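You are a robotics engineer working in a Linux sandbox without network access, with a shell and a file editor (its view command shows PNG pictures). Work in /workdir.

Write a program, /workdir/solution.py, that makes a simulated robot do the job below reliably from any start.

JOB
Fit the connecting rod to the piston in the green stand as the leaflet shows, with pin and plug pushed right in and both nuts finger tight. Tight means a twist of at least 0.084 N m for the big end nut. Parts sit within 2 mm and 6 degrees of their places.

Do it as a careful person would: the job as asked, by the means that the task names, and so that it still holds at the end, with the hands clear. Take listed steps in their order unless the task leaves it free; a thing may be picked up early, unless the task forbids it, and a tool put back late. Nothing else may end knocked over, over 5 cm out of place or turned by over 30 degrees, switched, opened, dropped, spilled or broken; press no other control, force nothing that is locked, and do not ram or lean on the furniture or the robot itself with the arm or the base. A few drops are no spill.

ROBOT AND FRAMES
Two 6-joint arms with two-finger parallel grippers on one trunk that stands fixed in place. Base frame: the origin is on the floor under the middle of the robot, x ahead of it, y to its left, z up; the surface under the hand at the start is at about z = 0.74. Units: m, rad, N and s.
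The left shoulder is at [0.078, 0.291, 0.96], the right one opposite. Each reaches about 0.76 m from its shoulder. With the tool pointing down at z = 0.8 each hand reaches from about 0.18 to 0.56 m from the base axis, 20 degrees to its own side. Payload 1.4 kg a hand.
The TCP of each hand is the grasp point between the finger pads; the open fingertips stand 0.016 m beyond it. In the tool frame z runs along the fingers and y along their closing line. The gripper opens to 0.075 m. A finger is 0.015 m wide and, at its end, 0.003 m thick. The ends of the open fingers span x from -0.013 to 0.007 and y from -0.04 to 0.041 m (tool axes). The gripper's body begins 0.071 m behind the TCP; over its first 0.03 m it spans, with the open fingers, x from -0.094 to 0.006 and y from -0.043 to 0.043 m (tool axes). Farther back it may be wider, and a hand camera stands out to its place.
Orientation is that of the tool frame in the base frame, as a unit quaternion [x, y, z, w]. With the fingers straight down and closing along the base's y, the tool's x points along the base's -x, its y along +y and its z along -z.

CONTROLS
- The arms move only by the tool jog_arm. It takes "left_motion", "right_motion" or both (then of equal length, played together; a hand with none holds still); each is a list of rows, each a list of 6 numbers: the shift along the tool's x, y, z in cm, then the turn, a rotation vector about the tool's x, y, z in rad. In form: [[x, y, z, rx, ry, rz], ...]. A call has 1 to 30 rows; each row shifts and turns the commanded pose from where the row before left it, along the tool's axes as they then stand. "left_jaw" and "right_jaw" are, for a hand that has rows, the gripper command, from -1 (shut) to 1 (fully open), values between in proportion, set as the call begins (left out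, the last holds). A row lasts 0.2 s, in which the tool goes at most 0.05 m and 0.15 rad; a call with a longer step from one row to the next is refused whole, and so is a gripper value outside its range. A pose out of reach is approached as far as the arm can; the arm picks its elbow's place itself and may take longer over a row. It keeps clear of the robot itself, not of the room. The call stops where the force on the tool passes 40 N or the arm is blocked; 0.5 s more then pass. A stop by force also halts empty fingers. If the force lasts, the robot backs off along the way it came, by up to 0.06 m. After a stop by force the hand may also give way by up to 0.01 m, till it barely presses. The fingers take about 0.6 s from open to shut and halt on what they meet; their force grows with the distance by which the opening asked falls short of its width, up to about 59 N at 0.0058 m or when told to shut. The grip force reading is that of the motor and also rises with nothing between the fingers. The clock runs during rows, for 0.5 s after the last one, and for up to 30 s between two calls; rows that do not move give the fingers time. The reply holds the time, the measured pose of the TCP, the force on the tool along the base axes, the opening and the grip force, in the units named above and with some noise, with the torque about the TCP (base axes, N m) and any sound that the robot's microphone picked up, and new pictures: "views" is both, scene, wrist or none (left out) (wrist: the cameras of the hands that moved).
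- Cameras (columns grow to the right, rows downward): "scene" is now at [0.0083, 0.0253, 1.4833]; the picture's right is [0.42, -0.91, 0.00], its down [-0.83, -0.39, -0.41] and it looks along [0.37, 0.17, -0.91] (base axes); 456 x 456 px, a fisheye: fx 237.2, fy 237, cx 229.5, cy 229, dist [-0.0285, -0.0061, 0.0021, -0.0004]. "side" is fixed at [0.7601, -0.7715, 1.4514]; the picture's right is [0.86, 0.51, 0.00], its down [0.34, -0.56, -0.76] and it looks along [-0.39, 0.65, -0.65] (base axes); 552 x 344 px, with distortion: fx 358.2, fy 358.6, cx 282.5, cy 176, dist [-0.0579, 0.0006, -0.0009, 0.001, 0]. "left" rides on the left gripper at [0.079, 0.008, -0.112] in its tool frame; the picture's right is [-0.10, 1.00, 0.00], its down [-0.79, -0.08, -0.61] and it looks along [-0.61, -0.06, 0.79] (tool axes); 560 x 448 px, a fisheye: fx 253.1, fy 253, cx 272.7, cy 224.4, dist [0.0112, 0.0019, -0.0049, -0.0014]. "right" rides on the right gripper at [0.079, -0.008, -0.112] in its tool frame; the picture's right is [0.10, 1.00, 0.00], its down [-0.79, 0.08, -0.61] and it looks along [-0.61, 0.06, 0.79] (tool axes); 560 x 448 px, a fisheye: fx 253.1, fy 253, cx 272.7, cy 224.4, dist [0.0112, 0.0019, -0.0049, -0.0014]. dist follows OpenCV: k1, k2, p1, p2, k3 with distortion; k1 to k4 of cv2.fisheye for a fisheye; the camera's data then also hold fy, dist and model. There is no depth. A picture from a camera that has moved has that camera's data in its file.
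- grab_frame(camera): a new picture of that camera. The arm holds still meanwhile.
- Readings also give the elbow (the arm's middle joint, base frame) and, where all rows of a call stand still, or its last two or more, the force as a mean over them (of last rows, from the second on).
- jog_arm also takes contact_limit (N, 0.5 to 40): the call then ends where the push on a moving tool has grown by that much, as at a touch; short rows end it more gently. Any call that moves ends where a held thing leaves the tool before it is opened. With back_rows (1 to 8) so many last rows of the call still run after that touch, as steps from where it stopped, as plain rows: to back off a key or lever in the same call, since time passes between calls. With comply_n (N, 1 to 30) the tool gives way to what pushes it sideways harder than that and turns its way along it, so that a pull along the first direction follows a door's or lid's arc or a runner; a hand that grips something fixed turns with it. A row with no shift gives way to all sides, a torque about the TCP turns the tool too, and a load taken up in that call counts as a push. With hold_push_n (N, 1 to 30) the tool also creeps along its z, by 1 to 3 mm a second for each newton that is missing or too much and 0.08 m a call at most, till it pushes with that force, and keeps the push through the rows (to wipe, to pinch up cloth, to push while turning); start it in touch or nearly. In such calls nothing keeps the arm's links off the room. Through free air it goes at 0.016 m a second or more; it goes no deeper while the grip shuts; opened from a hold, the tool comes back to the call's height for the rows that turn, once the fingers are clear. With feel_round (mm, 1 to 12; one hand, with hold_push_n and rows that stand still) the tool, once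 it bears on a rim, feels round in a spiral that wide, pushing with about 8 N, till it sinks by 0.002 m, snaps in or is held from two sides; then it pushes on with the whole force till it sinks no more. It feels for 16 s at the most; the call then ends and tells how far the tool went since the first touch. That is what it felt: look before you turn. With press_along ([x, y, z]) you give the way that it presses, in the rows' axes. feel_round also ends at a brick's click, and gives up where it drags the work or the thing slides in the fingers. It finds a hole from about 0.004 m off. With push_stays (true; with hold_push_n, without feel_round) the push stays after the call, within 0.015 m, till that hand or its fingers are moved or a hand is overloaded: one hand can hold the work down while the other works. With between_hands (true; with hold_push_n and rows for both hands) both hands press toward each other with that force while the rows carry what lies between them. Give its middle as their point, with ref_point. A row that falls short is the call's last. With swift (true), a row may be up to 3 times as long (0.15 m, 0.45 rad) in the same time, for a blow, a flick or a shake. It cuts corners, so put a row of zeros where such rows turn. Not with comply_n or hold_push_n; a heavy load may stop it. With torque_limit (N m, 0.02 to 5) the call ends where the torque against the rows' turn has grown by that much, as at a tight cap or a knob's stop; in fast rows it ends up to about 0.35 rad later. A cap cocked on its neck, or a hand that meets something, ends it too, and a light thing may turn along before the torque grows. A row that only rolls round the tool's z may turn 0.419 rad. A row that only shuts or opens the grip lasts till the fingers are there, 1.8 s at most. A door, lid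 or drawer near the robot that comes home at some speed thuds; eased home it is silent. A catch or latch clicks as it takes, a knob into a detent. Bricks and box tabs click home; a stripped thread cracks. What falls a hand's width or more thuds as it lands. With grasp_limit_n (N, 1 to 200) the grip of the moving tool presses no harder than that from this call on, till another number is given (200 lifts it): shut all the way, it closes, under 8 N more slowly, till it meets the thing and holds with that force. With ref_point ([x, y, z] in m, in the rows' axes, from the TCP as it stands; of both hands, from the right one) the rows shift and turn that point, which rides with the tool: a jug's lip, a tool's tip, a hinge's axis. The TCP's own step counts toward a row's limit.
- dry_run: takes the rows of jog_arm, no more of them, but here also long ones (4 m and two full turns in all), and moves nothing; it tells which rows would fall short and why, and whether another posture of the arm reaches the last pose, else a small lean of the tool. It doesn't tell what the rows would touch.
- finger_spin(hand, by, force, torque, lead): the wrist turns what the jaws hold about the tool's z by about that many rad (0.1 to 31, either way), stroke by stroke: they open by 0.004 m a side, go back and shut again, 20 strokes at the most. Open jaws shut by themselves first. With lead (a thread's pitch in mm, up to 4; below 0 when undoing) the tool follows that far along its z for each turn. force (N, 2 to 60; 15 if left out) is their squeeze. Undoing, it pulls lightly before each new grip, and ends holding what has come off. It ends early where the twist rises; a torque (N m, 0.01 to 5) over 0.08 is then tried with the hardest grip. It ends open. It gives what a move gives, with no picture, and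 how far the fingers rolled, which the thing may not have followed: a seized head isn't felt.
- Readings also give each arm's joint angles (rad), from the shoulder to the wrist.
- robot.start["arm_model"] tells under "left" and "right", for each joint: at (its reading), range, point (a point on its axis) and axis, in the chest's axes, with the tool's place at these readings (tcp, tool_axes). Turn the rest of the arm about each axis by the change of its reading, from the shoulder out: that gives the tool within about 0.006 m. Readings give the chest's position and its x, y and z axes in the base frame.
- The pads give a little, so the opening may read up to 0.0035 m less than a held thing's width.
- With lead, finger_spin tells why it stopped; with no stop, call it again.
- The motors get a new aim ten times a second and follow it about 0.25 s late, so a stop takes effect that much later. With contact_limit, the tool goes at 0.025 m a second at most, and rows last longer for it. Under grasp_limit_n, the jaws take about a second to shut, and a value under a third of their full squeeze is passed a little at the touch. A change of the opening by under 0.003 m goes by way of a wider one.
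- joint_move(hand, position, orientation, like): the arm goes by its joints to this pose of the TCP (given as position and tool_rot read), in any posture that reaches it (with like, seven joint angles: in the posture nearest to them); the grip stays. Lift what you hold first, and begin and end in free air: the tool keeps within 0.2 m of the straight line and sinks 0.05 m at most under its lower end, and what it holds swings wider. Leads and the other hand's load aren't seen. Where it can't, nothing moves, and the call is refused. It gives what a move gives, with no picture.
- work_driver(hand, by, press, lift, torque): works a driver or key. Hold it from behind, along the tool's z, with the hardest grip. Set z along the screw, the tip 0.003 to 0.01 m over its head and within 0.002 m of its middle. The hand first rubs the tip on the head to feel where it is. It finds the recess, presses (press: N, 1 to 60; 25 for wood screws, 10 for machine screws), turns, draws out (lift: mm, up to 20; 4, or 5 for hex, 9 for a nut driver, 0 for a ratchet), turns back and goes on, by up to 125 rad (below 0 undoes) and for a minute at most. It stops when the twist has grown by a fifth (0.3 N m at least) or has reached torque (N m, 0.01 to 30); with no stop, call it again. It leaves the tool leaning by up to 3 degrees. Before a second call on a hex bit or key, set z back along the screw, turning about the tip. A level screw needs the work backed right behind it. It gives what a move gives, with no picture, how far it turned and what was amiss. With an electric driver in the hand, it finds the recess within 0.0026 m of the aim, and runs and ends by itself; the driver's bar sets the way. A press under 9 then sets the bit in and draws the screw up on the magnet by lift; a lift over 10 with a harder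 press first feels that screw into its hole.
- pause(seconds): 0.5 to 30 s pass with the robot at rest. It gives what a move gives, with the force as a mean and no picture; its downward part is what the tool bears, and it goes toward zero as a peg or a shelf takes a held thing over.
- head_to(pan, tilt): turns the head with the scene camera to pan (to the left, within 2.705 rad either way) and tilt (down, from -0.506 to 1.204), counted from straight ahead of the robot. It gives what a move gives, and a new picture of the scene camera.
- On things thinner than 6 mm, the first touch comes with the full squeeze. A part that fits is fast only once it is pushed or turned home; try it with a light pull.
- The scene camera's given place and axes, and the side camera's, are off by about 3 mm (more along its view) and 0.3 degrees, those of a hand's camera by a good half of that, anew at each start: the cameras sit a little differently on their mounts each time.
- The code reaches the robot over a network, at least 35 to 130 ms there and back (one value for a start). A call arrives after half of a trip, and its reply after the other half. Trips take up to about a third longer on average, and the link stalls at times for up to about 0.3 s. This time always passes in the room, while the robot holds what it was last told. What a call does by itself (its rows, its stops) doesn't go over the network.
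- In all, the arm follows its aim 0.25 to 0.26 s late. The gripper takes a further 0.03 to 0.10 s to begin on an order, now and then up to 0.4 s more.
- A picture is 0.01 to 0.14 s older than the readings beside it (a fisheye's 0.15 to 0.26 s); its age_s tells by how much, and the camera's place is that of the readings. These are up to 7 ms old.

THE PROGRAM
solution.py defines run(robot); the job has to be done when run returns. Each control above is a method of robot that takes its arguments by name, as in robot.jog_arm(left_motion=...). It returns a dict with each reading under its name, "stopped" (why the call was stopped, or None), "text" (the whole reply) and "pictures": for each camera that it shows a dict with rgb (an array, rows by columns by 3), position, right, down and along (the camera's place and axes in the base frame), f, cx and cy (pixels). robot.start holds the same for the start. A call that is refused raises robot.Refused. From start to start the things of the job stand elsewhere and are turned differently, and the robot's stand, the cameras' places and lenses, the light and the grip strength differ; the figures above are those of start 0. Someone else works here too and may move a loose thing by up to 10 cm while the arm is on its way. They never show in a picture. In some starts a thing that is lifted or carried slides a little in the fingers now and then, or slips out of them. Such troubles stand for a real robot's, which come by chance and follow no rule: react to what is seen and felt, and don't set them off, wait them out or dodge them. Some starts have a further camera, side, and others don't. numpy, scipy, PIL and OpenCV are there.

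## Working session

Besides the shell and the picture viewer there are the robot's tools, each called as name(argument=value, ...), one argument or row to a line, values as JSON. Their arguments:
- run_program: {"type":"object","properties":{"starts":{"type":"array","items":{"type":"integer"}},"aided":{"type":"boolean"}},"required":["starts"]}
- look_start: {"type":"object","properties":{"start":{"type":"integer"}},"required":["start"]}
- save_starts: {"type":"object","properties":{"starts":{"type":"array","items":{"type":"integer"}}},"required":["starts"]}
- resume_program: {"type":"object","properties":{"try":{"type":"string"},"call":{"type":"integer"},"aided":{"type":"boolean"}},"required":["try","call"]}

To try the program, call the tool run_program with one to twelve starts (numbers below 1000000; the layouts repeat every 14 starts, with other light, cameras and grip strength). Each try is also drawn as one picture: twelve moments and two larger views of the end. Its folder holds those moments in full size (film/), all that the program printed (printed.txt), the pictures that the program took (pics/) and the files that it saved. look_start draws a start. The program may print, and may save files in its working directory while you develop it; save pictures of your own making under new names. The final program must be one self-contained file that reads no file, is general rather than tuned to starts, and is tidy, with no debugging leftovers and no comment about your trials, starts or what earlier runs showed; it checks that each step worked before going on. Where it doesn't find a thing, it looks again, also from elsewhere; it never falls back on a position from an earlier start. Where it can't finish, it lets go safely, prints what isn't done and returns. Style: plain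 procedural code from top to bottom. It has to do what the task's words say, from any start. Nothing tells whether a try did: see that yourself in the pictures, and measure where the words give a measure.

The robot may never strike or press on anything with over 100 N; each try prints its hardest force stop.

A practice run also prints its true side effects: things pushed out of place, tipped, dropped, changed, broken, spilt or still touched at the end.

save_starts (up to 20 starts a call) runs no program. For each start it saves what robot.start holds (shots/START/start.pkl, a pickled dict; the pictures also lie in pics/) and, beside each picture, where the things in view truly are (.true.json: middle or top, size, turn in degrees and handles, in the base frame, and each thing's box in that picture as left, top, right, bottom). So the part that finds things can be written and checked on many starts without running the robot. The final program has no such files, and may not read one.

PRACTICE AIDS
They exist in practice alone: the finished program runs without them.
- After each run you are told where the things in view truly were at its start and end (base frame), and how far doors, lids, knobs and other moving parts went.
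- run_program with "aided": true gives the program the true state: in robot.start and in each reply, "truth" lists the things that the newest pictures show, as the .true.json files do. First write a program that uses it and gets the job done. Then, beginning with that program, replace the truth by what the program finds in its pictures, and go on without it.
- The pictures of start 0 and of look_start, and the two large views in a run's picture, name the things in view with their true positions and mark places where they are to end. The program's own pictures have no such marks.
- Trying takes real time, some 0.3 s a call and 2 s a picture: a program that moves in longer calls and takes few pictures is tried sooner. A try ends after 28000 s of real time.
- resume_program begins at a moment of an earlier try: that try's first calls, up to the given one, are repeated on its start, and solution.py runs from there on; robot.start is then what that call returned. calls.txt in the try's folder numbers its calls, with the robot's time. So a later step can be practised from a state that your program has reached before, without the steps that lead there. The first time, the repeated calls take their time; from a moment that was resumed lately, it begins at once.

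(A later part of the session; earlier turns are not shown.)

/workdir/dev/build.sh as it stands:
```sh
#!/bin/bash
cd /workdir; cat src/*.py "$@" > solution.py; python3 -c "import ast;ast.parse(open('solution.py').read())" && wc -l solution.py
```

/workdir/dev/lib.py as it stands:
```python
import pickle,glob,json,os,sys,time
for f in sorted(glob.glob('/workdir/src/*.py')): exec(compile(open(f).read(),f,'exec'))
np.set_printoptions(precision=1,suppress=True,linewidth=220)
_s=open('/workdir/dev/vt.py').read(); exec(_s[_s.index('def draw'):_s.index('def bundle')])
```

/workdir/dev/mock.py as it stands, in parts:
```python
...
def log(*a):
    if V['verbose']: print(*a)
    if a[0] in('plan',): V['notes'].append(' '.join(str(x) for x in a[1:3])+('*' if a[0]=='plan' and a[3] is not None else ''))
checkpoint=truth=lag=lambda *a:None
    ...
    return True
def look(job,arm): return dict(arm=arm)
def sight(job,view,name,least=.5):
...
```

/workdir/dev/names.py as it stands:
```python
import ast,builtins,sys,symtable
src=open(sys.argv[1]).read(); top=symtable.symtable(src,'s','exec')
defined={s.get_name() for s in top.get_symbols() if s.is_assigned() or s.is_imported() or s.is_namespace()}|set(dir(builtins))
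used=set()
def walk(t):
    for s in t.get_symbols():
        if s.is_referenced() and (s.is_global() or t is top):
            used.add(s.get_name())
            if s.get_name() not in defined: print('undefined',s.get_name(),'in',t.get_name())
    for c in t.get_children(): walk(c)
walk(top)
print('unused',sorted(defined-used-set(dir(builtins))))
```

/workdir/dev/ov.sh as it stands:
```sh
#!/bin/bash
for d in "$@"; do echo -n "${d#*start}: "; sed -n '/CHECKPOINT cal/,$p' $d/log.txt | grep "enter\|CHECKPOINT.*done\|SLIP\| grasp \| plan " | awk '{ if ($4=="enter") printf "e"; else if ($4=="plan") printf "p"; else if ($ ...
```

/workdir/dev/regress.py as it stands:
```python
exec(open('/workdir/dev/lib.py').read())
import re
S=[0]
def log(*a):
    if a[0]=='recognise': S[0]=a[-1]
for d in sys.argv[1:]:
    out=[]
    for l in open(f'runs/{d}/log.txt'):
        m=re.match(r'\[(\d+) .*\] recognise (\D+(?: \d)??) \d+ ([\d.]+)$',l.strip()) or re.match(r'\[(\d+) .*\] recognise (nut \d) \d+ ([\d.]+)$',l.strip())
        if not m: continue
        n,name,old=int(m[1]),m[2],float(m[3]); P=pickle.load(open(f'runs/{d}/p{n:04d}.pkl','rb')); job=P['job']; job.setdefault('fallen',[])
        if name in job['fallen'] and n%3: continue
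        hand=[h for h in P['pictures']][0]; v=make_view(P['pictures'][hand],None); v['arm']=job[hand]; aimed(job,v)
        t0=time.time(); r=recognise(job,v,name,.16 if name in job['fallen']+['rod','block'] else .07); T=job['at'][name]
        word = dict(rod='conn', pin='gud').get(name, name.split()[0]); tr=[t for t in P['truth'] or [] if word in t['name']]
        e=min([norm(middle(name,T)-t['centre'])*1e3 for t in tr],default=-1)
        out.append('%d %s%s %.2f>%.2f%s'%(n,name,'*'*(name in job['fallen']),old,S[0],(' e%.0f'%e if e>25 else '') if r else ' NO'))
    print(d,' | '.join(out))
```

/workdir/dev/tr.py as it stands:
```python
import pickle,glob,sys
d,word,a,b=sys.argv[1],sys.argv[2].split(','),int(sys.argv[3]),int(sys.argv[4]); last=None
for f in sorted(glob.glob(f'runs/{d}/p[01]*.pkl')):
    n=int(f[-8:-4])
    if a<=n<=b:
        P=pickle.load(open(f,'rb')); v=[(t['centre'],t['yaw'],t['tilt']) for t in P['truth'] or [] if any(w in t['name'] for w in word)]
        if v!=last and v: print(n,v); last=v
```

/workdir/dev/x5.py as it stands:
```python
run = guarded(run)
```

```bash
cd /workdir; cat > dev/final.sh <<'E'
#!/bin/bash
cd /workdir; cat src/*.py | grep -v "^ *log(\|^ *checkpoint(" | python3 -c "import sys;print(sys.stdin.read().rstrip())" > solution.py; python3 -c "import ast;ast.parse(open('solution.py').read())" && wc -l solution.py; python3 dev/names.py solution.py; awk 'length>120{print FILENAME": "FNR": "length}' solution.py
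E
chmod +x dev/final.sh; dev/final.sh; (timeout 500 python3 dev/mock.py 0 3 4 10 > /tmp/m.txt 2>&1 &) ; timeout 500 python3 dev/regress.py 041_start127 041_start133 041_start129 041_start130 041_start136 2>&1 | cut -c1-900; cat /tmp/m.txt
```

```text
2009 solution.py
unused ['run']
solution.py: 442: 123
solution.py: 798: 121
solution.py: 1096: 124
solution.py: 1097: 126
solution.py: 1347: 122
solution.py: 1415: 123
solution.py: 1416: 176
solution.py: 1467: 132
solution.py: 1479: 122
solution.py: 1506: 121
solution.py: 1533: 129
solution.py: 1537: 121
solution.py: 1574: 121
solution.py: 1580: 121
solution.py: 1722: 125
solution.py: 1740: 131
solution.py: 1742: 126
solution.py: 1765: 121
041_start127 55 rod 0.85>0.86 | 73 rod 0.95>0.93 | 103 block 0.94>0.94 | 146 block 0.86>0.86 | 201 shell 0.85>0.85 | 237 cap 0.92>0.92 | 274 nut 1 0.89>0.89 | 420 nut 2 0.93>0.93 | 449 nut 2 1.00>1.00
041_start133 55 rod 0.93>0.89 | 71 rod 0.90>0.88 | 129 block* 0.90>0.90 | 138 block* 0.97>0.97 | 141 block* 0.91>0.91 | 165 pin 0.57>0.57 | 174 pin 0.54>0.54 | 183 pin 0.52>0.52 | 193 pin 0.51>0.51 | 202 pin 0.58>0.58 | 209 pin 0.52>0.52 | 230 pin 0.00>0.00 NO | 236 pin 0.71>0.71 | 342 shell 0.99>0.99 | 370 cap 0.88>0.88 | 407 nut 1 0.87>0.87 | 424 nut 1 0.77>0.77 | 569 nut 2 0.72>0.72
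041_start129 62 rod 0.77>0.80 | 84 rod 0.95>0.92 | 157 rod 0.96>0.93 | 187 block 0.90>0.90 | 232 block 0.88>0.88 | 283 shell 1.01>1.01 | 312 cap 0.86>0.86 | 346 nut 1 0.79>0.79 | 501 nut 2 0.82>0.82
041_start130 56 rod 0.94>0.91 | 87 block 0.92>0.92 | 162 block 0.92>0.92 | 213 shell 1.05>1.05 | 231 shell 1.05>1.05 | 259 cap 0.78>0.78 | 276 cap 0.98>0.98 | 307 nut 1 0.78>0.78 | 445 nut 2 0.75>0.75 | 461 nut 2 0.85>0.85
041_start136 54 rod 0.94>0.91 | 144 block 0.97>0.97 | 236 block 0.97>0.97 | 296 shell 0.95>0.95 | 323 cap 1.04>1.04 | 344 cap 1.02>1.02 | 522 nut 1 0.91>0.91 | 741 nut 2 0.77>0.77
Traceback (most recent call last):
  File "/workdir/dev/mock.py", line 28, in grasp
    def grasp(job,name,plan): V['width']=plan['width']-1; return _grasp(job,name,plan)
                                                                 ~~~~~~^^^^^^^^^^^^^^^
  File "/workdir/src/80_pick.py", line 180, in grasp
    out_of_sight = hidden(view["T"][:3, 3], middle(name, job["at"][name]) + 4 * MM * np.eye(3), join(*others(job, name)))
                          ~~~~^^^^^
KeyError: 'T'
```

```bash
cd /workdir; sed -i 's/^def look(job,arm): return dict(arm=arm)/def look(job,arm): return dict(arm=arm,T=tool_at(arm)@arm["mount"])/' dev/mock.py; (timeout 300 python3 dev/mock.py 0 4 > /tmp/m.txt 2>&1 &) ; timeout 300 python3 dev/mock.py 3 10 | cut -c1-300; sleep 5; cut -c1-300 /tmp/m.txt; rm -rf old/src_044; cp -r src old/src_044; dev/build.sh dev/practice.py dev/x5.py; df -h /workdir | tail -1
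```

```text
3 3s 158 324.40000000000003 ['rod right 3.4*', 'rod right 0.4', 'pin right 0.8', 'plug right 0.5', 'shell right 0.4', 'cap right 0.6', 'nut 1 right 0.6', 'nut 2 right 0.8']
10 4s 162 338.0 ['rod right 1.3', 'pin right 0.7', 'plug right 0.4', 'shell right 0.6', 'cap left 2.7*', 'cap right 1.0', 'nut 1 right 0.7', 'nut 2 right 0.6']
0 4s 164 367.20000000000005 ['rod right 1.7*', 'rod left 0.4', 'pin right 0.6', 'plug right 0.4', 'shell left 0.4', 'cap left 0.9', 'nut 1 right 0.7', 'nut 2 right 0.6']
4 8s 188 385.6 ['rod left 0.9', 'pin left 1.5', 'plug left 1.0', 'shell left 2.2*', 'shell left 0.5', 'cap left 2.2*', 'cap left 0.6', 'nut 1 left 3.0*', 'nut 1 left 0.5', 'nut 2 left 0.8']
2098 solution.py
/dev/vda        252G   13G   69G  16% /
```

run_program(
  starts=[140,141,142,143,144,145,146,147,148,149,150,152],
  aided=true,
)

```text
start 140: the program ran to its end; ended at 2243 s after 958 calls; force stops 0; side effects: none; picture: runs/044_start140/film.png
truly, at the start (base frame, m): connecting rod middle [0.432, 0.104, 0.749], turned -76.0 degrees; gudgeon pin middle [0.45, -0.119, 0.758], turned -76.0 degrees; pin plug middle [0.462, -0.163, 0.758], turned -76.0 degrees; bearing shell middle [0.437, -0.025, 0.75], turned 27.0 degrees; rod cap middle [0.402, 0.307, 0.752], turned -13.0 degrees; big end nut middle [0.645, -0.196, 0.746], turned 20.0 degrees; big end nut middle [0.617, -0.313, 0.746], turned 2.0 degrees; engine piston middle [0.57, 0.0, 0.781], turned -90.0 degrees; pin block middle [0.462, -0.167, 0.747], turned -76.0 degrees
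truly, at the end (base frame, m): connecting rod middle [0.57, 0.0, 0.852], turned 90.0 degrees; gudgeon pin middle [0.571, 0.0, 0.786], turned -90.0 degrees; pin plug middle [0.551, 0.0, 0.786], turned -90.0 degrees; bearing shell middle [0.57, 0.0, 0.881], turned 90.0 degrees; rod cap middle [0.571, 0.0, 0.903], turned -90.0 degrees; big end nut middle [0.57, -0.026, 0.921], turned -30.0 degrees; big end nut middle [0.57, 0.026, 0.921], turned -25.0 degrees
Trying again: the pin slipped out of the fingers.
Trying again: the pin could not be picked up.
Trying again: the pin could not be picked up.
Trying again: the pin slipped out of the fingers.
All parts are fitted.

start 141: the program ran to its end; ended at 1363 s after 599 calls; force stops 0; side effects: none; picture: runs/044_start141/film.png
truly, at the start (base frame, m): connecting rod middle [0.581, 0.2, 0.749], turned -121.0 degrees; gudgeon pin middle [0.436, -0.129, 0.758], turned -91.0 degrees; pin plug middle [0.437, -0.174, 0.758], turned -91.0 degrees; rod cap middle [0.429, -0.03, 0.752], turned 163.0 degrees; big end nut middle [0.684, -0.016, 0.746], turned 102.0 degrees; big end nut middle [0.504, -0.106, 0.746], turned -47.0 degrees; pin block middle [0.435, -0.179, 0.747], turned -91.0 degrees; engine piston middle [0.57, 0.0, 0.781], turned -90.0 degrees
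truly, at the end (base frame, m): connecting rod middle [0.57, 0.0, 0.852], turned 90.0 degrees; gudgeon pin middle [0.571, 0.0, 0.786], turned -90.0 degrees; pin plug middle [0.551, 0.0, 0.786], turned -90.0 degrees; bearing shell middle [0.57, 0.0, 0.881], turned 90.0 degrees; rod cap middle [0.571, 0.0, 0.903], turned 90.0 degrees; big end nut middle [0.57, -0.026, 0.921], turned 33.0 degrees; big end nut middle [0.57, 0.026, 0.921], turned -83.0 degrees
All parts are fitted.

start 142: the program ran to its end; ended at 1423 s after 640 calls; force stops 0; side effects: none; picture: runs/044_start142/film.png
truly, at the start (base frame, m): connecting rod middle [0.411, 0.254, 0.749], turned -76.0 degrees; gudgeon pin middle [0.365, -0.002, 0.758], turned -65.0 degrees; pin plug middle [0.385, -0.043, 0.758], turned -65.0 degrees; bearing shell middle [0.309, 0.02, 0.75], turned -62.0 degrees; rod cap middle [0.493, 0.14, 0.752], turned 133.0 degrees; big end nut middle [0.551, -0.01, 0.746], turned -55.0 degrees; big end nut middle [0.621, -0.073, 0.746], turned 149.0 degrees; pin block middle [0.386, -0.047, 0.747], turned -65.0 degrees; engine piston middle [0.57, 0.1, 0.781], turned -90.0 degrees
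truly, at the end (base frame, m): connecting rod middle [0.57, 0.1, 0.852], turned 90.0 degrees; gudgeon pin middle [0.571, 0.1, 0.786], turned -90.0 degrees; pin plug middle [0.551, 0.1, 0.786], turned -90.0 degrees; bearing shell middle [0.57, 0.1, 0.881], turned -90.0 degrees; rod cap middle [0.571, 0.1, 0.903], turned 91.0 degrees; big end nut middle [0.571, 0.126, 0.921], turned -72.0 degrees; big end nut middle [0.57, 0.074, 0.921], turned 161.0 degrees
All parts are fitted.

start 143: the program ran to its end; ended at 1191 s after 547 calls; force stops 0; side effects: none; picture: runs/044_start143/film.png
truly, at the start (base frame, m): connecting rod middle [0.7, -0.204, 0.749], turned -167.0 degrees; gudgeon pin middle [0.424, -0.385, 0.758], turned -151.0 degrees; pin plug middle [0.385, -0.408, 0.758], turned -151.0 degrees; bearing shell middle [0.489, -0.236, 0.75], turned 116.0 degrees; rod cap middle [0.523, -0.075, 0.752], turned -8.0 degrees; big end nut middle [0.576, -0.457, 0.746], turned -133.0 degrees; big end nut middle [0.505, -0.475, 0.746], turned 134.0 degrees; pin block middle [0.381, -0.409, 0.747], turned -151.0 degrees; leaflet middle [0.482, -0.719, 0.873], turned -131.0 degrees
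truly, at the end (base frame, m): connecting rod middle [0.545, -0.333, 0.852], turned 45.0 degrees; gudgeon pin middle [0.545, -0.333, 0.786], turned -135.0 degrees; pin plug middle [0.531, -0.319, 0.786], turned -135.0 degrees; bearing shell middle [0.545, -0.333, 0.881], turned 45.0 degrees; rod cap middle [0.545, -0.333, 0.903], turned -135.0 degrees; big end nut middle [0.563, -0.314, 0.921], turned 180.0 degrees; big end nut middle [0.526, -0.351, 0.921], turned 58.0 degrees; pin block middle [0.381, -0.409, 0.747], turned -151.0 degrees; leaflet middle [0.482, -0.719, 0.873], turned -131.0 degrees; engine piston middle [0.545, -0.333, 0.781], turned -135.0 degrees
All parts are fitted.

start 144: the program ran to its end; ended at 1308 s after 604 calls; force stops 0; side effects: none; picture: runs/044_start144/film.png
truly, at the start (base frame, m): connecting rod middle [0.368, 0.232, 0.749], turned -36.0 degrees; gudgeon pin middle [0.422, 0.086, 0.758], turned -33.0 degrees; pin plug middle [0.461, 0.062, 0.758], turned -33.0 degrees; bearing shell middle [0.482, 0.218, 0.75], turned 19.0 degrees; rod cap middle [0.573, 0.408, 0.752], turned -13.0 degrees; big end nut middle [0.719, 0.219, 0.746], turned 84.0 degrees; big end nut middle [0.683, 0.078, 0.746], turned -76.0 degrees; engine piston middle [0.545, 0.262, 0.781], turned -45.0 degrees; pin block middle [0.464, 0.059, 0.747], turned -33.0 degrees
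truly, at the end (base frame, m): connecting rod middle [0.545, 0.262, 0.852], turned 135.0 degrees; gudgeon pin middle [0.545, 0.262, 0.786], turned -45.0 degrees; pin plug middle [0.531, 0.248, 0.786], turned -44.0 degrees; bearing shell middle [0.545, 0.262, 0.881], turned 135.0 degrees; rod cap middle [0.545, 0.262, 0.903], turned -44.0 degrees; big end nut middle [0.563, 0.244, 0.921], turned -3.0 degrees; big end nut middle [0.526, 0.28, 0.921], turned -42.0 degrees
All parts are fitted.

start 145: the program ran to its end; ended at 1328 s after 608 calls; force stops 0; side effects: none; picture: runs/044_start145/film.png
truly, at the start (base frame, m): connecting rod middle [0.53, 0.142, 0.749], turned -72.0 degrees; gudgeon pin middle [0.436, -0.085, 0.758], turned -87.0 degrees; pin plug middle [0.44, -0.13, 0.758], turned -87.0 degrees; bearing shell middle [0.423, -0.322, 0.75], turned -19.0 degrees; rod cap middle [0.59, 0.316, 0.752], turned -42.0 degrees; big end nut middle [0.644, -0.079, 0.746], turned -97.0 degrees; big end nut middle [0.493, -0.285, 0.746], turned -155.0 degrees; pin block middle [0.439, -0.134, 0.747], turned -87.0 degrees; engine piston middle [0.57, 0.0, 0.781], turned -90.0 degrees
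truly, at the end (base frame, m): connecting rod middle [0.57, 0.0, 0.852], turned 90.0 degrees; gudgeon pin middle [0.571, 0.0, 0.786], turned -90.0 degrees; pin plug middle [0.551, 0.0, 0.786], turned -90.0 degrees; bearing shell middle [0.57, 0.0, 0.881], turned -90.0 degrees; rod cap middle [0.571, 0.0, 0.903], turned -89.0 degrees; big end nut middle [0.57, 0.026, 0.921], turned -141.0 degrees; big end nut middle [0.57, -0.026, 0.921], turned -147.0 degrees
All parts are fitted.

start 146: the program ran to its end; ended at 1296 s after 593 calls; force stops 0; side effects: none; picture: runs/044_start146/film.png
truly, at the start (base frame, m): connecting rod middle [0.565, 0.215, 0.749], turned -83.0 degrees; gudgeon pin middle [0.475, -0.112, 0.758], turned -64.0 degrees; pin plug middle [0.496, -0.152, 0.758], turned -64.0 degrees; bearing shell middle [0.515, -0.25, 0.75], turned 51.0 degrees; rod cap middle [0.469, 0.036, 0.752], turned 44.0 degrees; big end nut middle [0.629, -0.317, 0.746], turned 149.0 degrees; engine piston middle [0.57, 0.0, 0.781], turned -90.0 degrees; pin block middle [0.497, -0.156, 0.747], turned -64.0 degrees
truly, at the end (base frame, m): connecting rod middle [0.57, 0.0, 0.852], turned 90.0 degrees; gudgeon pin middle [0.571, 0.0, 0.786], turned -90.0 degrees; pin plug middle [0.551, 0.0, 0.786], turned -90.0 degrees; bearing shell middle [0.57, 0.0, 0.881], turned 90.0 degrees; rod cap middle [0.571, 0.0, 0.903], turned 90.0 degrees; big end nut middle [0.57, 0.026, 0.921], turned -140.0 degrees; big end nut middle [0.57, -0.026, 0.921], turned 153.0 degrees
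All parts are fitted.

start 147: the program ran to its end; ended at 1517 s after 710 calls; force stops 0; side effects: none; picture: runs/044_start147/film.png
truly, at the start (base frame, m): connecting rod middle [0.487, 0.26, 0.749], turned -97.0 degrees; gudgeon pin middle [0.457, -0.018, 0.758], turned -60.0 degrees; pin plug middle [0.481, -0.056, 0.758], turned -60.0 degrees; bearing shell middle [0.523, 0.087, 0.75], turned 61.0 degrees; rod cap middle [0.437, 0.156, 0.752], turned -84.0 degrees; big end nut middle [0.608, 0.025, 0.746], turned 167.0 degrees; big end nut middle [0.669, -0.094, 0.746], turned 72.0 degrees; pin block middle [0.482, -0.061, 0.747], turned -60.0 degrees; engine piston middle [0.62, 0.15, 0.781], turned -90.0 degrees
truly, at the end (base frame, m): connecting rod middle [0.62, 0.15, 0.852], turned 90.0 degrees; gudgeon pin middle [0.621, 0.15, 0.786], turned -90.0 degrees; pin plug middle [0.601, 0.15, 0.786], turned -89.0 degrees; bearing shell middle [0.62, 0.15, 0.881], turned 90.0 degrees; rod cap middle [0.62, 0.15, 0.903], turned -89.0 degrees; big end nut middle [0.62, 0.124, 0.921], turned 173.0 degrees; big end nut middle [0.62, 0.176, 0.921], turned 55.0 degrees
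All parts are fitted.

start 148: the program ran to its end; ended at 1420 s after 657 calls; force stops 0; side effects: none; picture: runs/044_start148/film.png
truly, at the start (base frame, m): connecting rod middle [0.507, 0.19, 0.749], turned -105.0 degrees; gudgeon pin middle [0.447, -0.136, 0.758], turned -128.0 degrees; pin plug middle [0.42, -0.173, 0.758], turned -128.0 degrees; bearing shell middle [0.503, -0.012, 0.75], turned -164.0 degrees; rod cap middle [0.404, -0.006, 0.752], turned -28.0 degrees; big end nut middle [0.568, -0.135, 0.746], turned 93.0 degrees; big end nut middle [0.546, -0.205, 0.746], turned -139.0 degrees; pin block middle [0.417, -0.175, 0.747], turned -128.0 degrees; engine piston middle [0.57, 0.0, 0.781], turned -90.0 degrees; leaflet middle [0.761, -0.208, 0.873], turned -98.0 degrees
truly, at the end (base frame, m): connecting rod middle [0.57, 0.0, 0.852], turned 90.0 degrees; gudgeon pin middle [0.571, 0.0, 0.786], turned -91.0 degrees; pin plug middle [0.551, 0.0, 0.786], turned -91.0 degrees; bearing shell middle [0.57, 0.0, 0.881], turned 90.0 degrees; rod cap middle [0.571, 0.0, 0.903], turned -89.0 degrees; big end nut middle [0.57, -0.026, 0.921], turned 93.0 degrees; big end nut middle [0.57, 0.026, 0.921], turned 156.0 degrees
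All parts are fitted.

start 149: the program ran to its end; ended at 1390 s after 609 calls; force stops 0; side effects: none; picture: runs/044_start149/film.png
truly, at the start (base frame, m): connecting rod middle [0.668, 0.229, 0.749], turned -100.0 degrees; gudgeon pin middle [0.347, -0.01, 0.758], turned -74.0 degrees; pin plug middle [0.361, -0.053, 0.758], turned -74.0 degrees; bearing shell middle [0.484, -0.006, 0.75], turned -88.0 degrees; rod cap middle [0.454, 0.188, 0.752], turned -21.0 degrees; big end nut middle [0.523, -0.089, 0.746], turned -86.0 degrees; big end nut middle [0.521, -0.161, 0.746], turned -56.0 degrees; pin block middle [0.361, -0.058, 0.747], turned -74.0 degrees; engine piston middle [0.57, 0.1, 0.781], turned -90.0 degrees
truly, at the end (base frame, m): connecting rod middle [0.57, 0.1, 0.852], turned 90.0 degrees; gudgeon pin middle [0.571, 0.1, 0.786], turned -90.0 degrees; pin plug middle [0.552, 0.1, 0.786], turned -90.0 degrees; bearing shell middle [0.57, 0.1, 0.881], turned -90.0 degrees; rod cap middle [0.57, 0.1, 0.903], turned -89.0 degrees; big end nut middle [0.57, 0.126, 0.921], turned -131.0 degrees; big end nut middle [0.57, 0.074, 0.921], turned -75.0 degrees
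Trying again: the pin slipped out of the fingers.
All parts are fitted.

start 150: the program ran to its end; ended at 1633 s after 726 calls; force stops 0; side effects: none; picture: runs/044_start150/film.png
truly, at the start (base frame, m): connecting rod middle [0.459, 0.091, 0.749], turned -107.0 degrees; gudgeon pin middle [0.407, -0.115, 0.758], turned -79.0 degrees; pin plug middle [0.418, -0.159, 0.758], turned -79.0 degrees; bearing shell middle [0.539, -0.11, 0.75], turned -47.0 degrees; rod cap middle [0.54, 0.319, 0.752], turned -155.0 degrees; big end nut middle [0.62, -0.187, 0.746], turned 132.0 degrees; big end nut middle [0.556, -0.237, 0.746], turned -108.0 degrees; pin block middle [0.417, -0.163, 0.747], turned -79.0 degrees; engine piston middle [0.62, -0.05, 0.781], turned -90.0 degrees
truly, at the end (base frame, m): connecting rod middle [0.62, -0.05, 0.852], turned 90.0 degrees; gudgeon pin middle [0.621, -0.05, 0.786], turned -90.0 degrees; pin plug middle [0.601, -0.05, 0.786], turned -90.0 degrees; bearing shell middle [0.62, -0.05, 0.881], turned -90.0 degrees; rod cap middle [0.621, -0.05, 0.903], turned 90.0 degrees; big end nut middle [0.62, -0.076, 0.921], turned 89.0 degrees; big end nut middle [0.62, -0.024, 0.921], turned -145.0 degrees
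Trying again: the shell slipped out of the fingers.
Trying again: the shell slipped out of the fingers.
All parts are fitted.

start 152: the program ran to its end; ended at 1680 s after 734 calls; force stops 0; side effects: none; picture: runs/044_start152/film.png
truly, at the start (base frame, m): connecting rod middle [0.551, 0.184, 0.749], turned -114.0 degrees; gudgeon pin middle [0.533, -0.217, 0.758], turned -107.0 degrees; pin plug middle [0.521, -0.261, 0.758], turned -107.0 degrees; bearing shell middle [0.415, -0.068, 0.75], turned -116.0 degrees; rod cap middle [0.404, 0.123, 0.752], turned 48.0 degrees; big end nut middle [0.56, -0.156, 0.746], turned 80.0 degrees; big end nut middle [0.598, -0.167, 0.746], turned 117.0 degrees; engine piston middle [0.57, 0.0, 0.781], turned -90.0 degrees; pin block middle [0.519, -0.265, 0.747], turned -107.0 degrees
truly, at the end (base frame, m): connecting rod middle [0.57, 0.0, 0.852], turned 90.0 degrees; gudgeon pin middle [0.571, 0.0, 0.786], turned -90.0 degrees; pin plug middle [0.551, 0.0, 0.786], turned -92.0 degrees; bearing shell middle [0.57, 0.0, 0.881], turned -90.0 degrees; rod cap middle [0.57, 0.0, 0.903], turned 90.0 degrees; big end nut middle [0.57, 0.026, 0.921], turned 99.0 degrees; big end nut middle [0.57, -0.026, 0.921], turned 153.0 degrees
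Trying again: the nut 2 slipped out of the fingers.
All parts are fitted.
```

```bash
cd /workdir; dev/ov.sh runs/044_*; cat runs/044_*/log.txt | grep NOTE | cut -d' ' -f4- | sed -E 's/[-0-9.]+/N/g' | cut -c1-120| sort | uniq -c | sort -rn | head; python3 dev/tr.py 044_start140 gud 80 600 | cut -c1-80 | head -40
```

```text
140: GGee rod(114) G!GpppppppppppppppGpp!Ge pin(519) Gee plug(570) Ge shell(602) GGe cap(655) Ge nut1(792)  plug(811) Ge nut2(939)  plug(957) 
141: GGee rod(102) Ge pin(147) Gee plug(207) Ge shell(238) Ge cap(276) Ge nut1(419)  plug(438) GGe nut2(582)  plug(598) 
142: GGee rod(109) Gee pin(187) Gee plug(245) GGe shell(307) Ge cap(343) Ge nut1(463)  plug(484) Gee nut2(619)  plug(639) 
143: GGee rod(102) Ge pin(145) Gee plug(195) Ge shell(222) Ge cap(252) Ge nut1(377)  plug(393) Ge nut2(528)  plug(546) 
144: Gee rod(89) Ge pin(132) Gee plug(196) GGe shell(250) GGe cap(304) pGe nut1(420)  plug(436) pGGe nut2(589)  plug(603) 
145: GGeee rod(115) pGe pin(176) Gee plug(231) Ge shell(262) pGe cap(301) Ge nut1(437)  plug(459) Ge nut2(587)  plug(607) 
146: GGee rod(103) Ge pin(174) pGee plug(239) Ge shell(271) Ge cap(304) Ge nut1(431)  plug(453) Ge nut2(576)  plug(592) 
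147: GGee rod(105) GeGe pin(215) Gee plug(280) Ge shell(306) Ge cap(344) GGe nut1(495)  plug(509) Ge nut2(695)  plug(709) 
148: GGee rod(103) Ge pin(175) Gee plug(246) GGe shell(303) Ge cap(347) Ge nut1(480)  plug(500) Gee nut2(639)  plug(656) 
149: GGee rod(108) G!Ge pin(178) Gee plug(249) Ge shell(279) Ge cap(317) Gee nut1(448)  plug(469) Ge nut2(586)  plug(608) 
150: Gee rod(89) Ge pin(141) Geee plug(205) p!p!Ge shell(275) GGe cap(334) Ge nut1(516)  plug(531) Ge nut2(711)  plug(725) 
152: GGee rod(102) Ge pin(161) Gee plug(215) Ge shell(241) Ge cap(271) Ge nut1(407)  plug(427) G!ppGGe nut2(707)  plug(732) 
      5 NOTE jog_arm stopped in row N (right hand): the held thing left the tool; the commanded pose is now the measured one sto
      1 NOTE jog_arm stopped in row N (right hand): the held thing left the tool; the commanded pose is now the measured one hea
82 [([0.45, -0.119, 0.758], -76.0, 90)]
134 [([0.452, -0.118, 0.786], -77.0, 90)]
141 [([0.456, -0.042, 0.748], 128.0, 90)]
167 [([0.451, -0.053, 0.748], -53.0, 90)]
445 [([0.432, 0.0, 0.748], -75.0, 90)]
471 [([0.436, 0.003, 0.748], -76.0, 90)]
484 [([0.438, 0.005, 0.781], -78.0, 90)]
487 [([0.505, 0.001, 0.784], -90.0, 90)]
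489 [([0.517, 0.001, 0.782], -89.0, 91)]
521 [([0.562, 0.0, 0.786], -89.0, 91)]
570 [([0.571, 0.0, 0.786], -93.0, 90)]
```

```bash
cd /workdir; sed -n '/SLIPPED pin/,/CHECKPOINT pindone/p' runs/044_start140/log.txt | cut -d' ' -f1,4- | cut -c1-100 | grep -v "trim True\|^  \|^$\|survey [bscnr]\|survey plug" | awk '/fit \[/{last=$0; next} {if(last!="" && $2!="recognise") print last; last=""; print}' | head -120
```

```text
[136 SLIPPED pin
[141   fit ['pin'] 0.31 [-3.4 -0.5 -5.3 -0.7  5.8  0.5]
[141 in_work pin False [-62.7  -0.2   0. ] [0. 0. 0.] [([0.456, -0.042, 0.748], 128.0, 90)]
[144 recognise pin 2 0.4348483
[148 recognise pin 1 0.5829329
[148   fit ['pin'] 0.57 [ 0.3  0.2 -0.4  0.3  0.5 -1.6]
[148 plan pin left 3.1 [-0.8  0.6  0.2  0.4] []
[154   fit ['pin'] 0.47 [-6.7  4.9 -2.9  1.  -0.4 -4. ]
[158   shut 38.9 [-0.9  0.5 -0.8]
[159 grasp pin left 38.9 [0.9 0.  0.8 0.  0.  0. ]
[167 recognise pin 1 0.42163664
[169 recognise pin 1 0.35285252
[169   fit ['pin'] 0.47 [ 0.   0.1  0.  -0.6  0.3  2.6]
[169 plan pin right 0.7 None 0.7048403317459135
[181 recognise pin 1 0.45191282
[183 recognise pin 1 0.4087881
[183   fit ['pin'] 0.52 [ 1.9  2.5 -0.6  0.9 -0.4  2.3]
[183 plan pin right 1.4 None 1.4108509713963755
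[194 recognise pin 1 0.5128242
[196 recognise pin 1 0.3790988
[196   fit ['pin'] 0.50 [-0.2 -0.2  0.3 -0.1 -0.1 -1.9]
[196 plan pin right 2.0 [-0.6 -0.8  0.2  0.4] 2.111683923184623
[201   fit ['pin'] 0.42 [  7.8  -3.6   2.2   2.7  -3.6 -46.2]
[211   trim False 9 [0.3 1.7 1.5]
[221   trim False 9 [1.  1.5 1.6]
[222   shut 0.0 [-2.   1.7 -0.7]
[228 recognise pin 1 0.5131511
[230 recognise pin 1 0.39627197
[230   fit ['pin'] 0.54 [ 0.  -0.  -0.6  0.7 -0.7  0.2]
[230 plan pin right 0.7 None 0.7171954687237627
[241 recognise pin 1 0.35968012
[243 recognise pin 1 0.42925543
[243   fit ['pin'] 0.54 [ 0.  -0.  -1.   0.8 -0.7 -0.1]
[243 plan pin right 1.4 None 1.4182166479506015
[254 recognise pin 1 0.5019743
[256 recognise pin 1 0.38935354
[256   fit ['pin'] 0.47 [ 0.   0.1 -1.1 -0.6  0.5 -0.7]
[256 plan pin right 2.0 [-0.5 -0.8  0.2  0.4] 2.1139495440851146
[261   fit ['pin'] 0.46 [ 0.6  0.4 -0.4 -1.7  0.7 32.5]
[266   shut 24.099999999999998 [ 0.3 -1.3  0. ]
[268 Traceback (most recent call last):
 "solution.py", line 1975, in fit_part
 "solution.py", line 1943, in advance
 "solution.py", line 1643, in pick
<run_path>.Unfinished: could not be picked up
[272 recognise pin 1 0.4018187
[274 recognise pin 1 0.36170113
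[274   fit ['pin'] 0.57 [ 0.  -0.1 -1.3  0.6 -0.7 -0.4]
[274 plan pin right 2.1 [-0.5 -0.8  0.4  0.4] 2.108121297184127
[278   fit ['pin'] 0.40 [ 7.6 -3.3  2.1  0.2 -1.5 -2.3]
[282   shut 0.7 [-1.8 -0.7 -0.2]
[288 recognise pin 1 0.37877923
[290 recognise pin 1 0.41801062
[290   fit ['pin'] 0.52 [ 0.1 -0.  -1.9  0.2 -0.4  0.3]
[290 plan pin right 2.2 [-0.5 -0.8  0.1  0.4] 2.114213296163547
[295   fit ['pin'] 0.49 [  7.6  -3.5   0.7   1.3  -2.1 -10.2]
[304   shut 0.0 [ 2.3 -1.  -1.1]
[310 recognise pin 1 0.41703463
[313 recognise pin 1 0.3891058
[313   fit ['pin'] 0.47 [ 3.9  4.3 -0.6  0.8 -0.5 17.1]
[313 plan pin right 2.0 [-0.4 -0.9  0.2  0.3] 3.511318081764274
[318   fit ['pin'] 0.45 [ 1.1  1.3  0.  -1.6  1.6 42.4]
[328   shut 0.7 [-0.8  0.8 -1.1]
[334 recognise pin 1 0.49674436
[336 recognise pin 1 0.39509743
[336   fit ['pin'] 0.54 [-0.3 -0.2 -0.8  0.7 -0.6 -0.3]
[336 plan pin right 2.2 [-0.4 -0.8  0.3  0.4] 2.1178968841688603
[342   fit ['pin'] 0.44 [ -1.    2.7   2.2   1.9  -2.1 -14.4]
[346   shut 0.0 [0.4 0.3 0.8]
[352 recognise pin 1 0.4103874
[354 recognise pin 1 0.39915004
[354   fit ['pin'] 0.51 [ 0.   0.1 -1.  -0.6  0.5 -1.9]
[354 plan pin right 0.7 None 0.7059913380889603
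[364 recognise pin 1 0.46076077
[366 recognise pin 1 0.38055855
[366   fit ['pin'] 0.50 [ 0.   0.  -0.7  0.1 -0.2  2.4]
[366 plan pin right 1.4 None 1.4105702661652835
[376 recognise pin 1 0.48586085
[379 recognise pin 1 0.36261386
[379   fit ['pin'] 0.49 [-0.3 -0.  -0.1  0.1 -0.2 -0.6]
[379 plan pin right 2.0 [-0.7 -0.6  0.3  0.4] 2.1098944116999423
[384   fit ['pin'] 0.50 [ 0.7  2.9  0.1 -1.1  1.  34.5]
[388   shut 0.0 [-1.2 -1.  -0.9]
[390 Traceback (most recent call last):
 "solution.py", line 1975, in fit_part
 "solution.py", line 1943, in advance
 "solution.py", line 1643, in pick
<run_path>.Unfinished: could not be picked up
[394 recognise pin 1 0.44886336
[396 recognise pin 1 0.29931992
[399 survey pin 1 0 [455.6 -55.7 747.9]
[402 recognise pin 2 0.53531367
[404 recognise pin 2 0.5115948
[404   fit ['pin'] 0.56 [ 2.7 -3.3  0.1  1.5 -3.2 44.3]
[404 plan pin right 1.1 None 1.104670387307467
[411 recognise pin 2 0.79158276
[413 recognise pin 2 0.6870917
[413   fit ['pin'] 0.60 [ 3.4 -3.6 -1.  -0.4 -0.5  6.4]
[413 plan pin right 1.6 None 1.5645079110107192
[420 recognise pin 2 0.5818111
[422 recognise pin 2 0.5352887
[422   fit ['pin'] 0.74 [-2.6  2.5 -8.9  3.   2.6 -5.7]
[422 plan pin right 2.4 [-0.9 -0.3  0.2  0.4] 2.246759853603303
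[425   fit ['pin'] 0.47 [ -0.3  -1.2  -1.4  -2.1   3.4 -16.8]
[435   shut 14.8 [0.5 0.9 0.9]
[436 grasp pin right 14.8 [-0.5  0.  -0.9  0.   0.   0. ]
[445 recognise pin 2 0.6399573
[447 recognise pin 1 0.5504209
[447   fit ['pin'] 0.62 [ 1.  -3.8  0.  -0.1 -0.3 14.2]
[447 plan pin right 0.8 None 0.7518919791308163
[455 recognise pin 2 0.60069203
[457 recognise pin 1 0.56914485
[457   fit ['pin'] 0.63 [ 0.8 -3.8 -0.8 -0.4 -0.3 14.3]
[457 plan pin right 1.5 None 1.4572918502048453
[462   fit ['pin'] 0.63 [-0.3 -0.2  0.   0.4 -2.   0.2]
[465   shut 14.8 [ 0.2 -0.2  0.1]
[466 NOTE jog_arm stopped in row 12 (right hand): the held thing left the tool; the commanded pose i
[467 SLIPPED pin
[471 recognise pin 2 0.5948147
[473 recognise pin 1 0.6076331
```

```bash
cd /workdir; ls runs/044_start140/p0[12]*.pkl | sed 's/.*p0//; s/.pkl//' | tr '\n' ' '; python3 dev/pv.py 044_start140 148 169 174 177 183 201 261 404 447 names=pin zoom=pin cols=3 size=420x320 m=45
```

```text
114 118 120 123 134 141 144 148 154 167 169 174 177 181 183 187 190 194 196 201 228 230 234 237 241 243 247 250 254 256 261 272 274 278 288 290 295 
```

View /workdir/v/a.png

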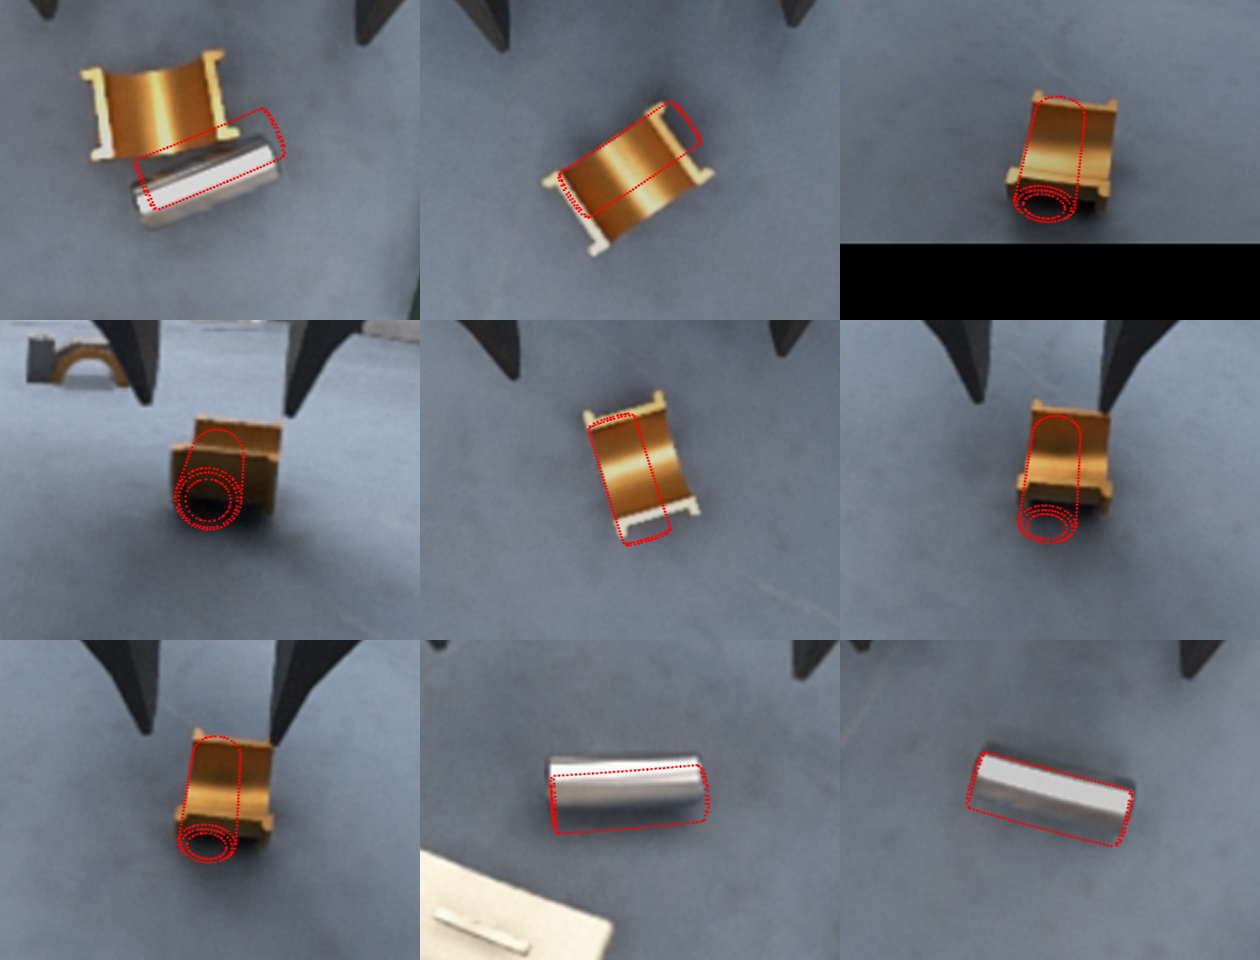

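```bash
cd /workdir; grep "^\[\(40[5-9]\|41[4-9]\|44[89]\|45[0-4]\|47[4-9]\|48[0-4]\) " runs/044_start140/log.txt | cut -c1-120;  ls runs/044_start140/p04*.pkl | sed 's/.*p0//; s/.pkl//' | tr '\n' ' '
```

```text
[406 1016s 1226s]   fit ['pin'] 0.53 [ -4.2   2.9   0.5   2.2  -2.3 -44.8]
[406 1016s 1227s]   fit ['pin'] 0.53 [ -4.8   2.4   1.1   1.4   0.9 -44. ]
[409 1020s 1231s]   fit ['pin'] 0.28 [-0.2 -0.4  0.5  0.6 -1.1  1.7]
[409 1020s 1231s]   fit ['pin'] 0.64 [-1.2  5.7  0.9 -0.2  2.9  3.2]
[415 1041s 1258s]   fit ['pin'] 0.49 [ -0.3  -1.3  -0.5  -2.1   3.3 -24.6]
[415 1041s 1258s]   fit ['pin'] 0.51 [ -0.5  -1.4  -0.7  -0.4   0.8 -27.6]
[418 1044s 1264s]   fit ['pin'] 0.32 [-0.6 -0.3  1.1  0.8 -0.7  1.4]
[418 1044s 1264s]   fit ['pin'] 0.76 [-3.5  4.8 -0.1  2.1 -1.6 -1.9]
[450 1120s 1359s]   fit ['pin'] 0.42 [ -0.   -0.3   0.3   0.3  -0.6 -15.5]
[450 1120s 1359s]   fit ['pin'] 0.44 [ -1.1  -0.7   0.8   0.3  -1.1 -14.6]
[453 1124s 1363s]   fit ['pin'] 0.25 [-0.2 -0.1  0.3  0.3 -1.6  0.3]
[453 1124s 1363s]   fit ['pin'] 0.75 [-2.8  3.5 -0.3  1.5 -1.2  5.9]
[475 1181s 1434s]   fit ['pin'] 0.56 [ -2.    3.6  -0.9  -0.4   1.2 -31.4]
[475 1181s 1434s]   fit ['pin'] 0.57 [ -1.4   3.8  -1.5   1.6  -3.4 -26.6]
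[478 1185s 1439s]   fit ['pin'] 0.67 [-0.5  0.2 -0.1  0.7 -2.5  3.8]
[480 1188s 1442s]   trim True 1 [ 0.1 -0.3 -0.3]
[481 1189s 1443s]   trim True 0 [-0.  -0.3 -0.1]
[482 1192s 1446s]   shut 14.8 [ 0.1 -0.1  0. ]
[483 1195s 1450s] grasp pin right 14.8 [-0.1  0.  -0.   0.   0.   0. ]
[484 1195s 1453s]   fit ['pin'] 0.61 [-0.1 -0.5  0.4  0.3 -1.   0.3]
[484 1195s 1453s] CHECKPOINT pin
402 404 406 409 411 413 415 418 420 422 425 445 447 450 453 455 457 459 462 471 473 475 478 484 487 489 
```

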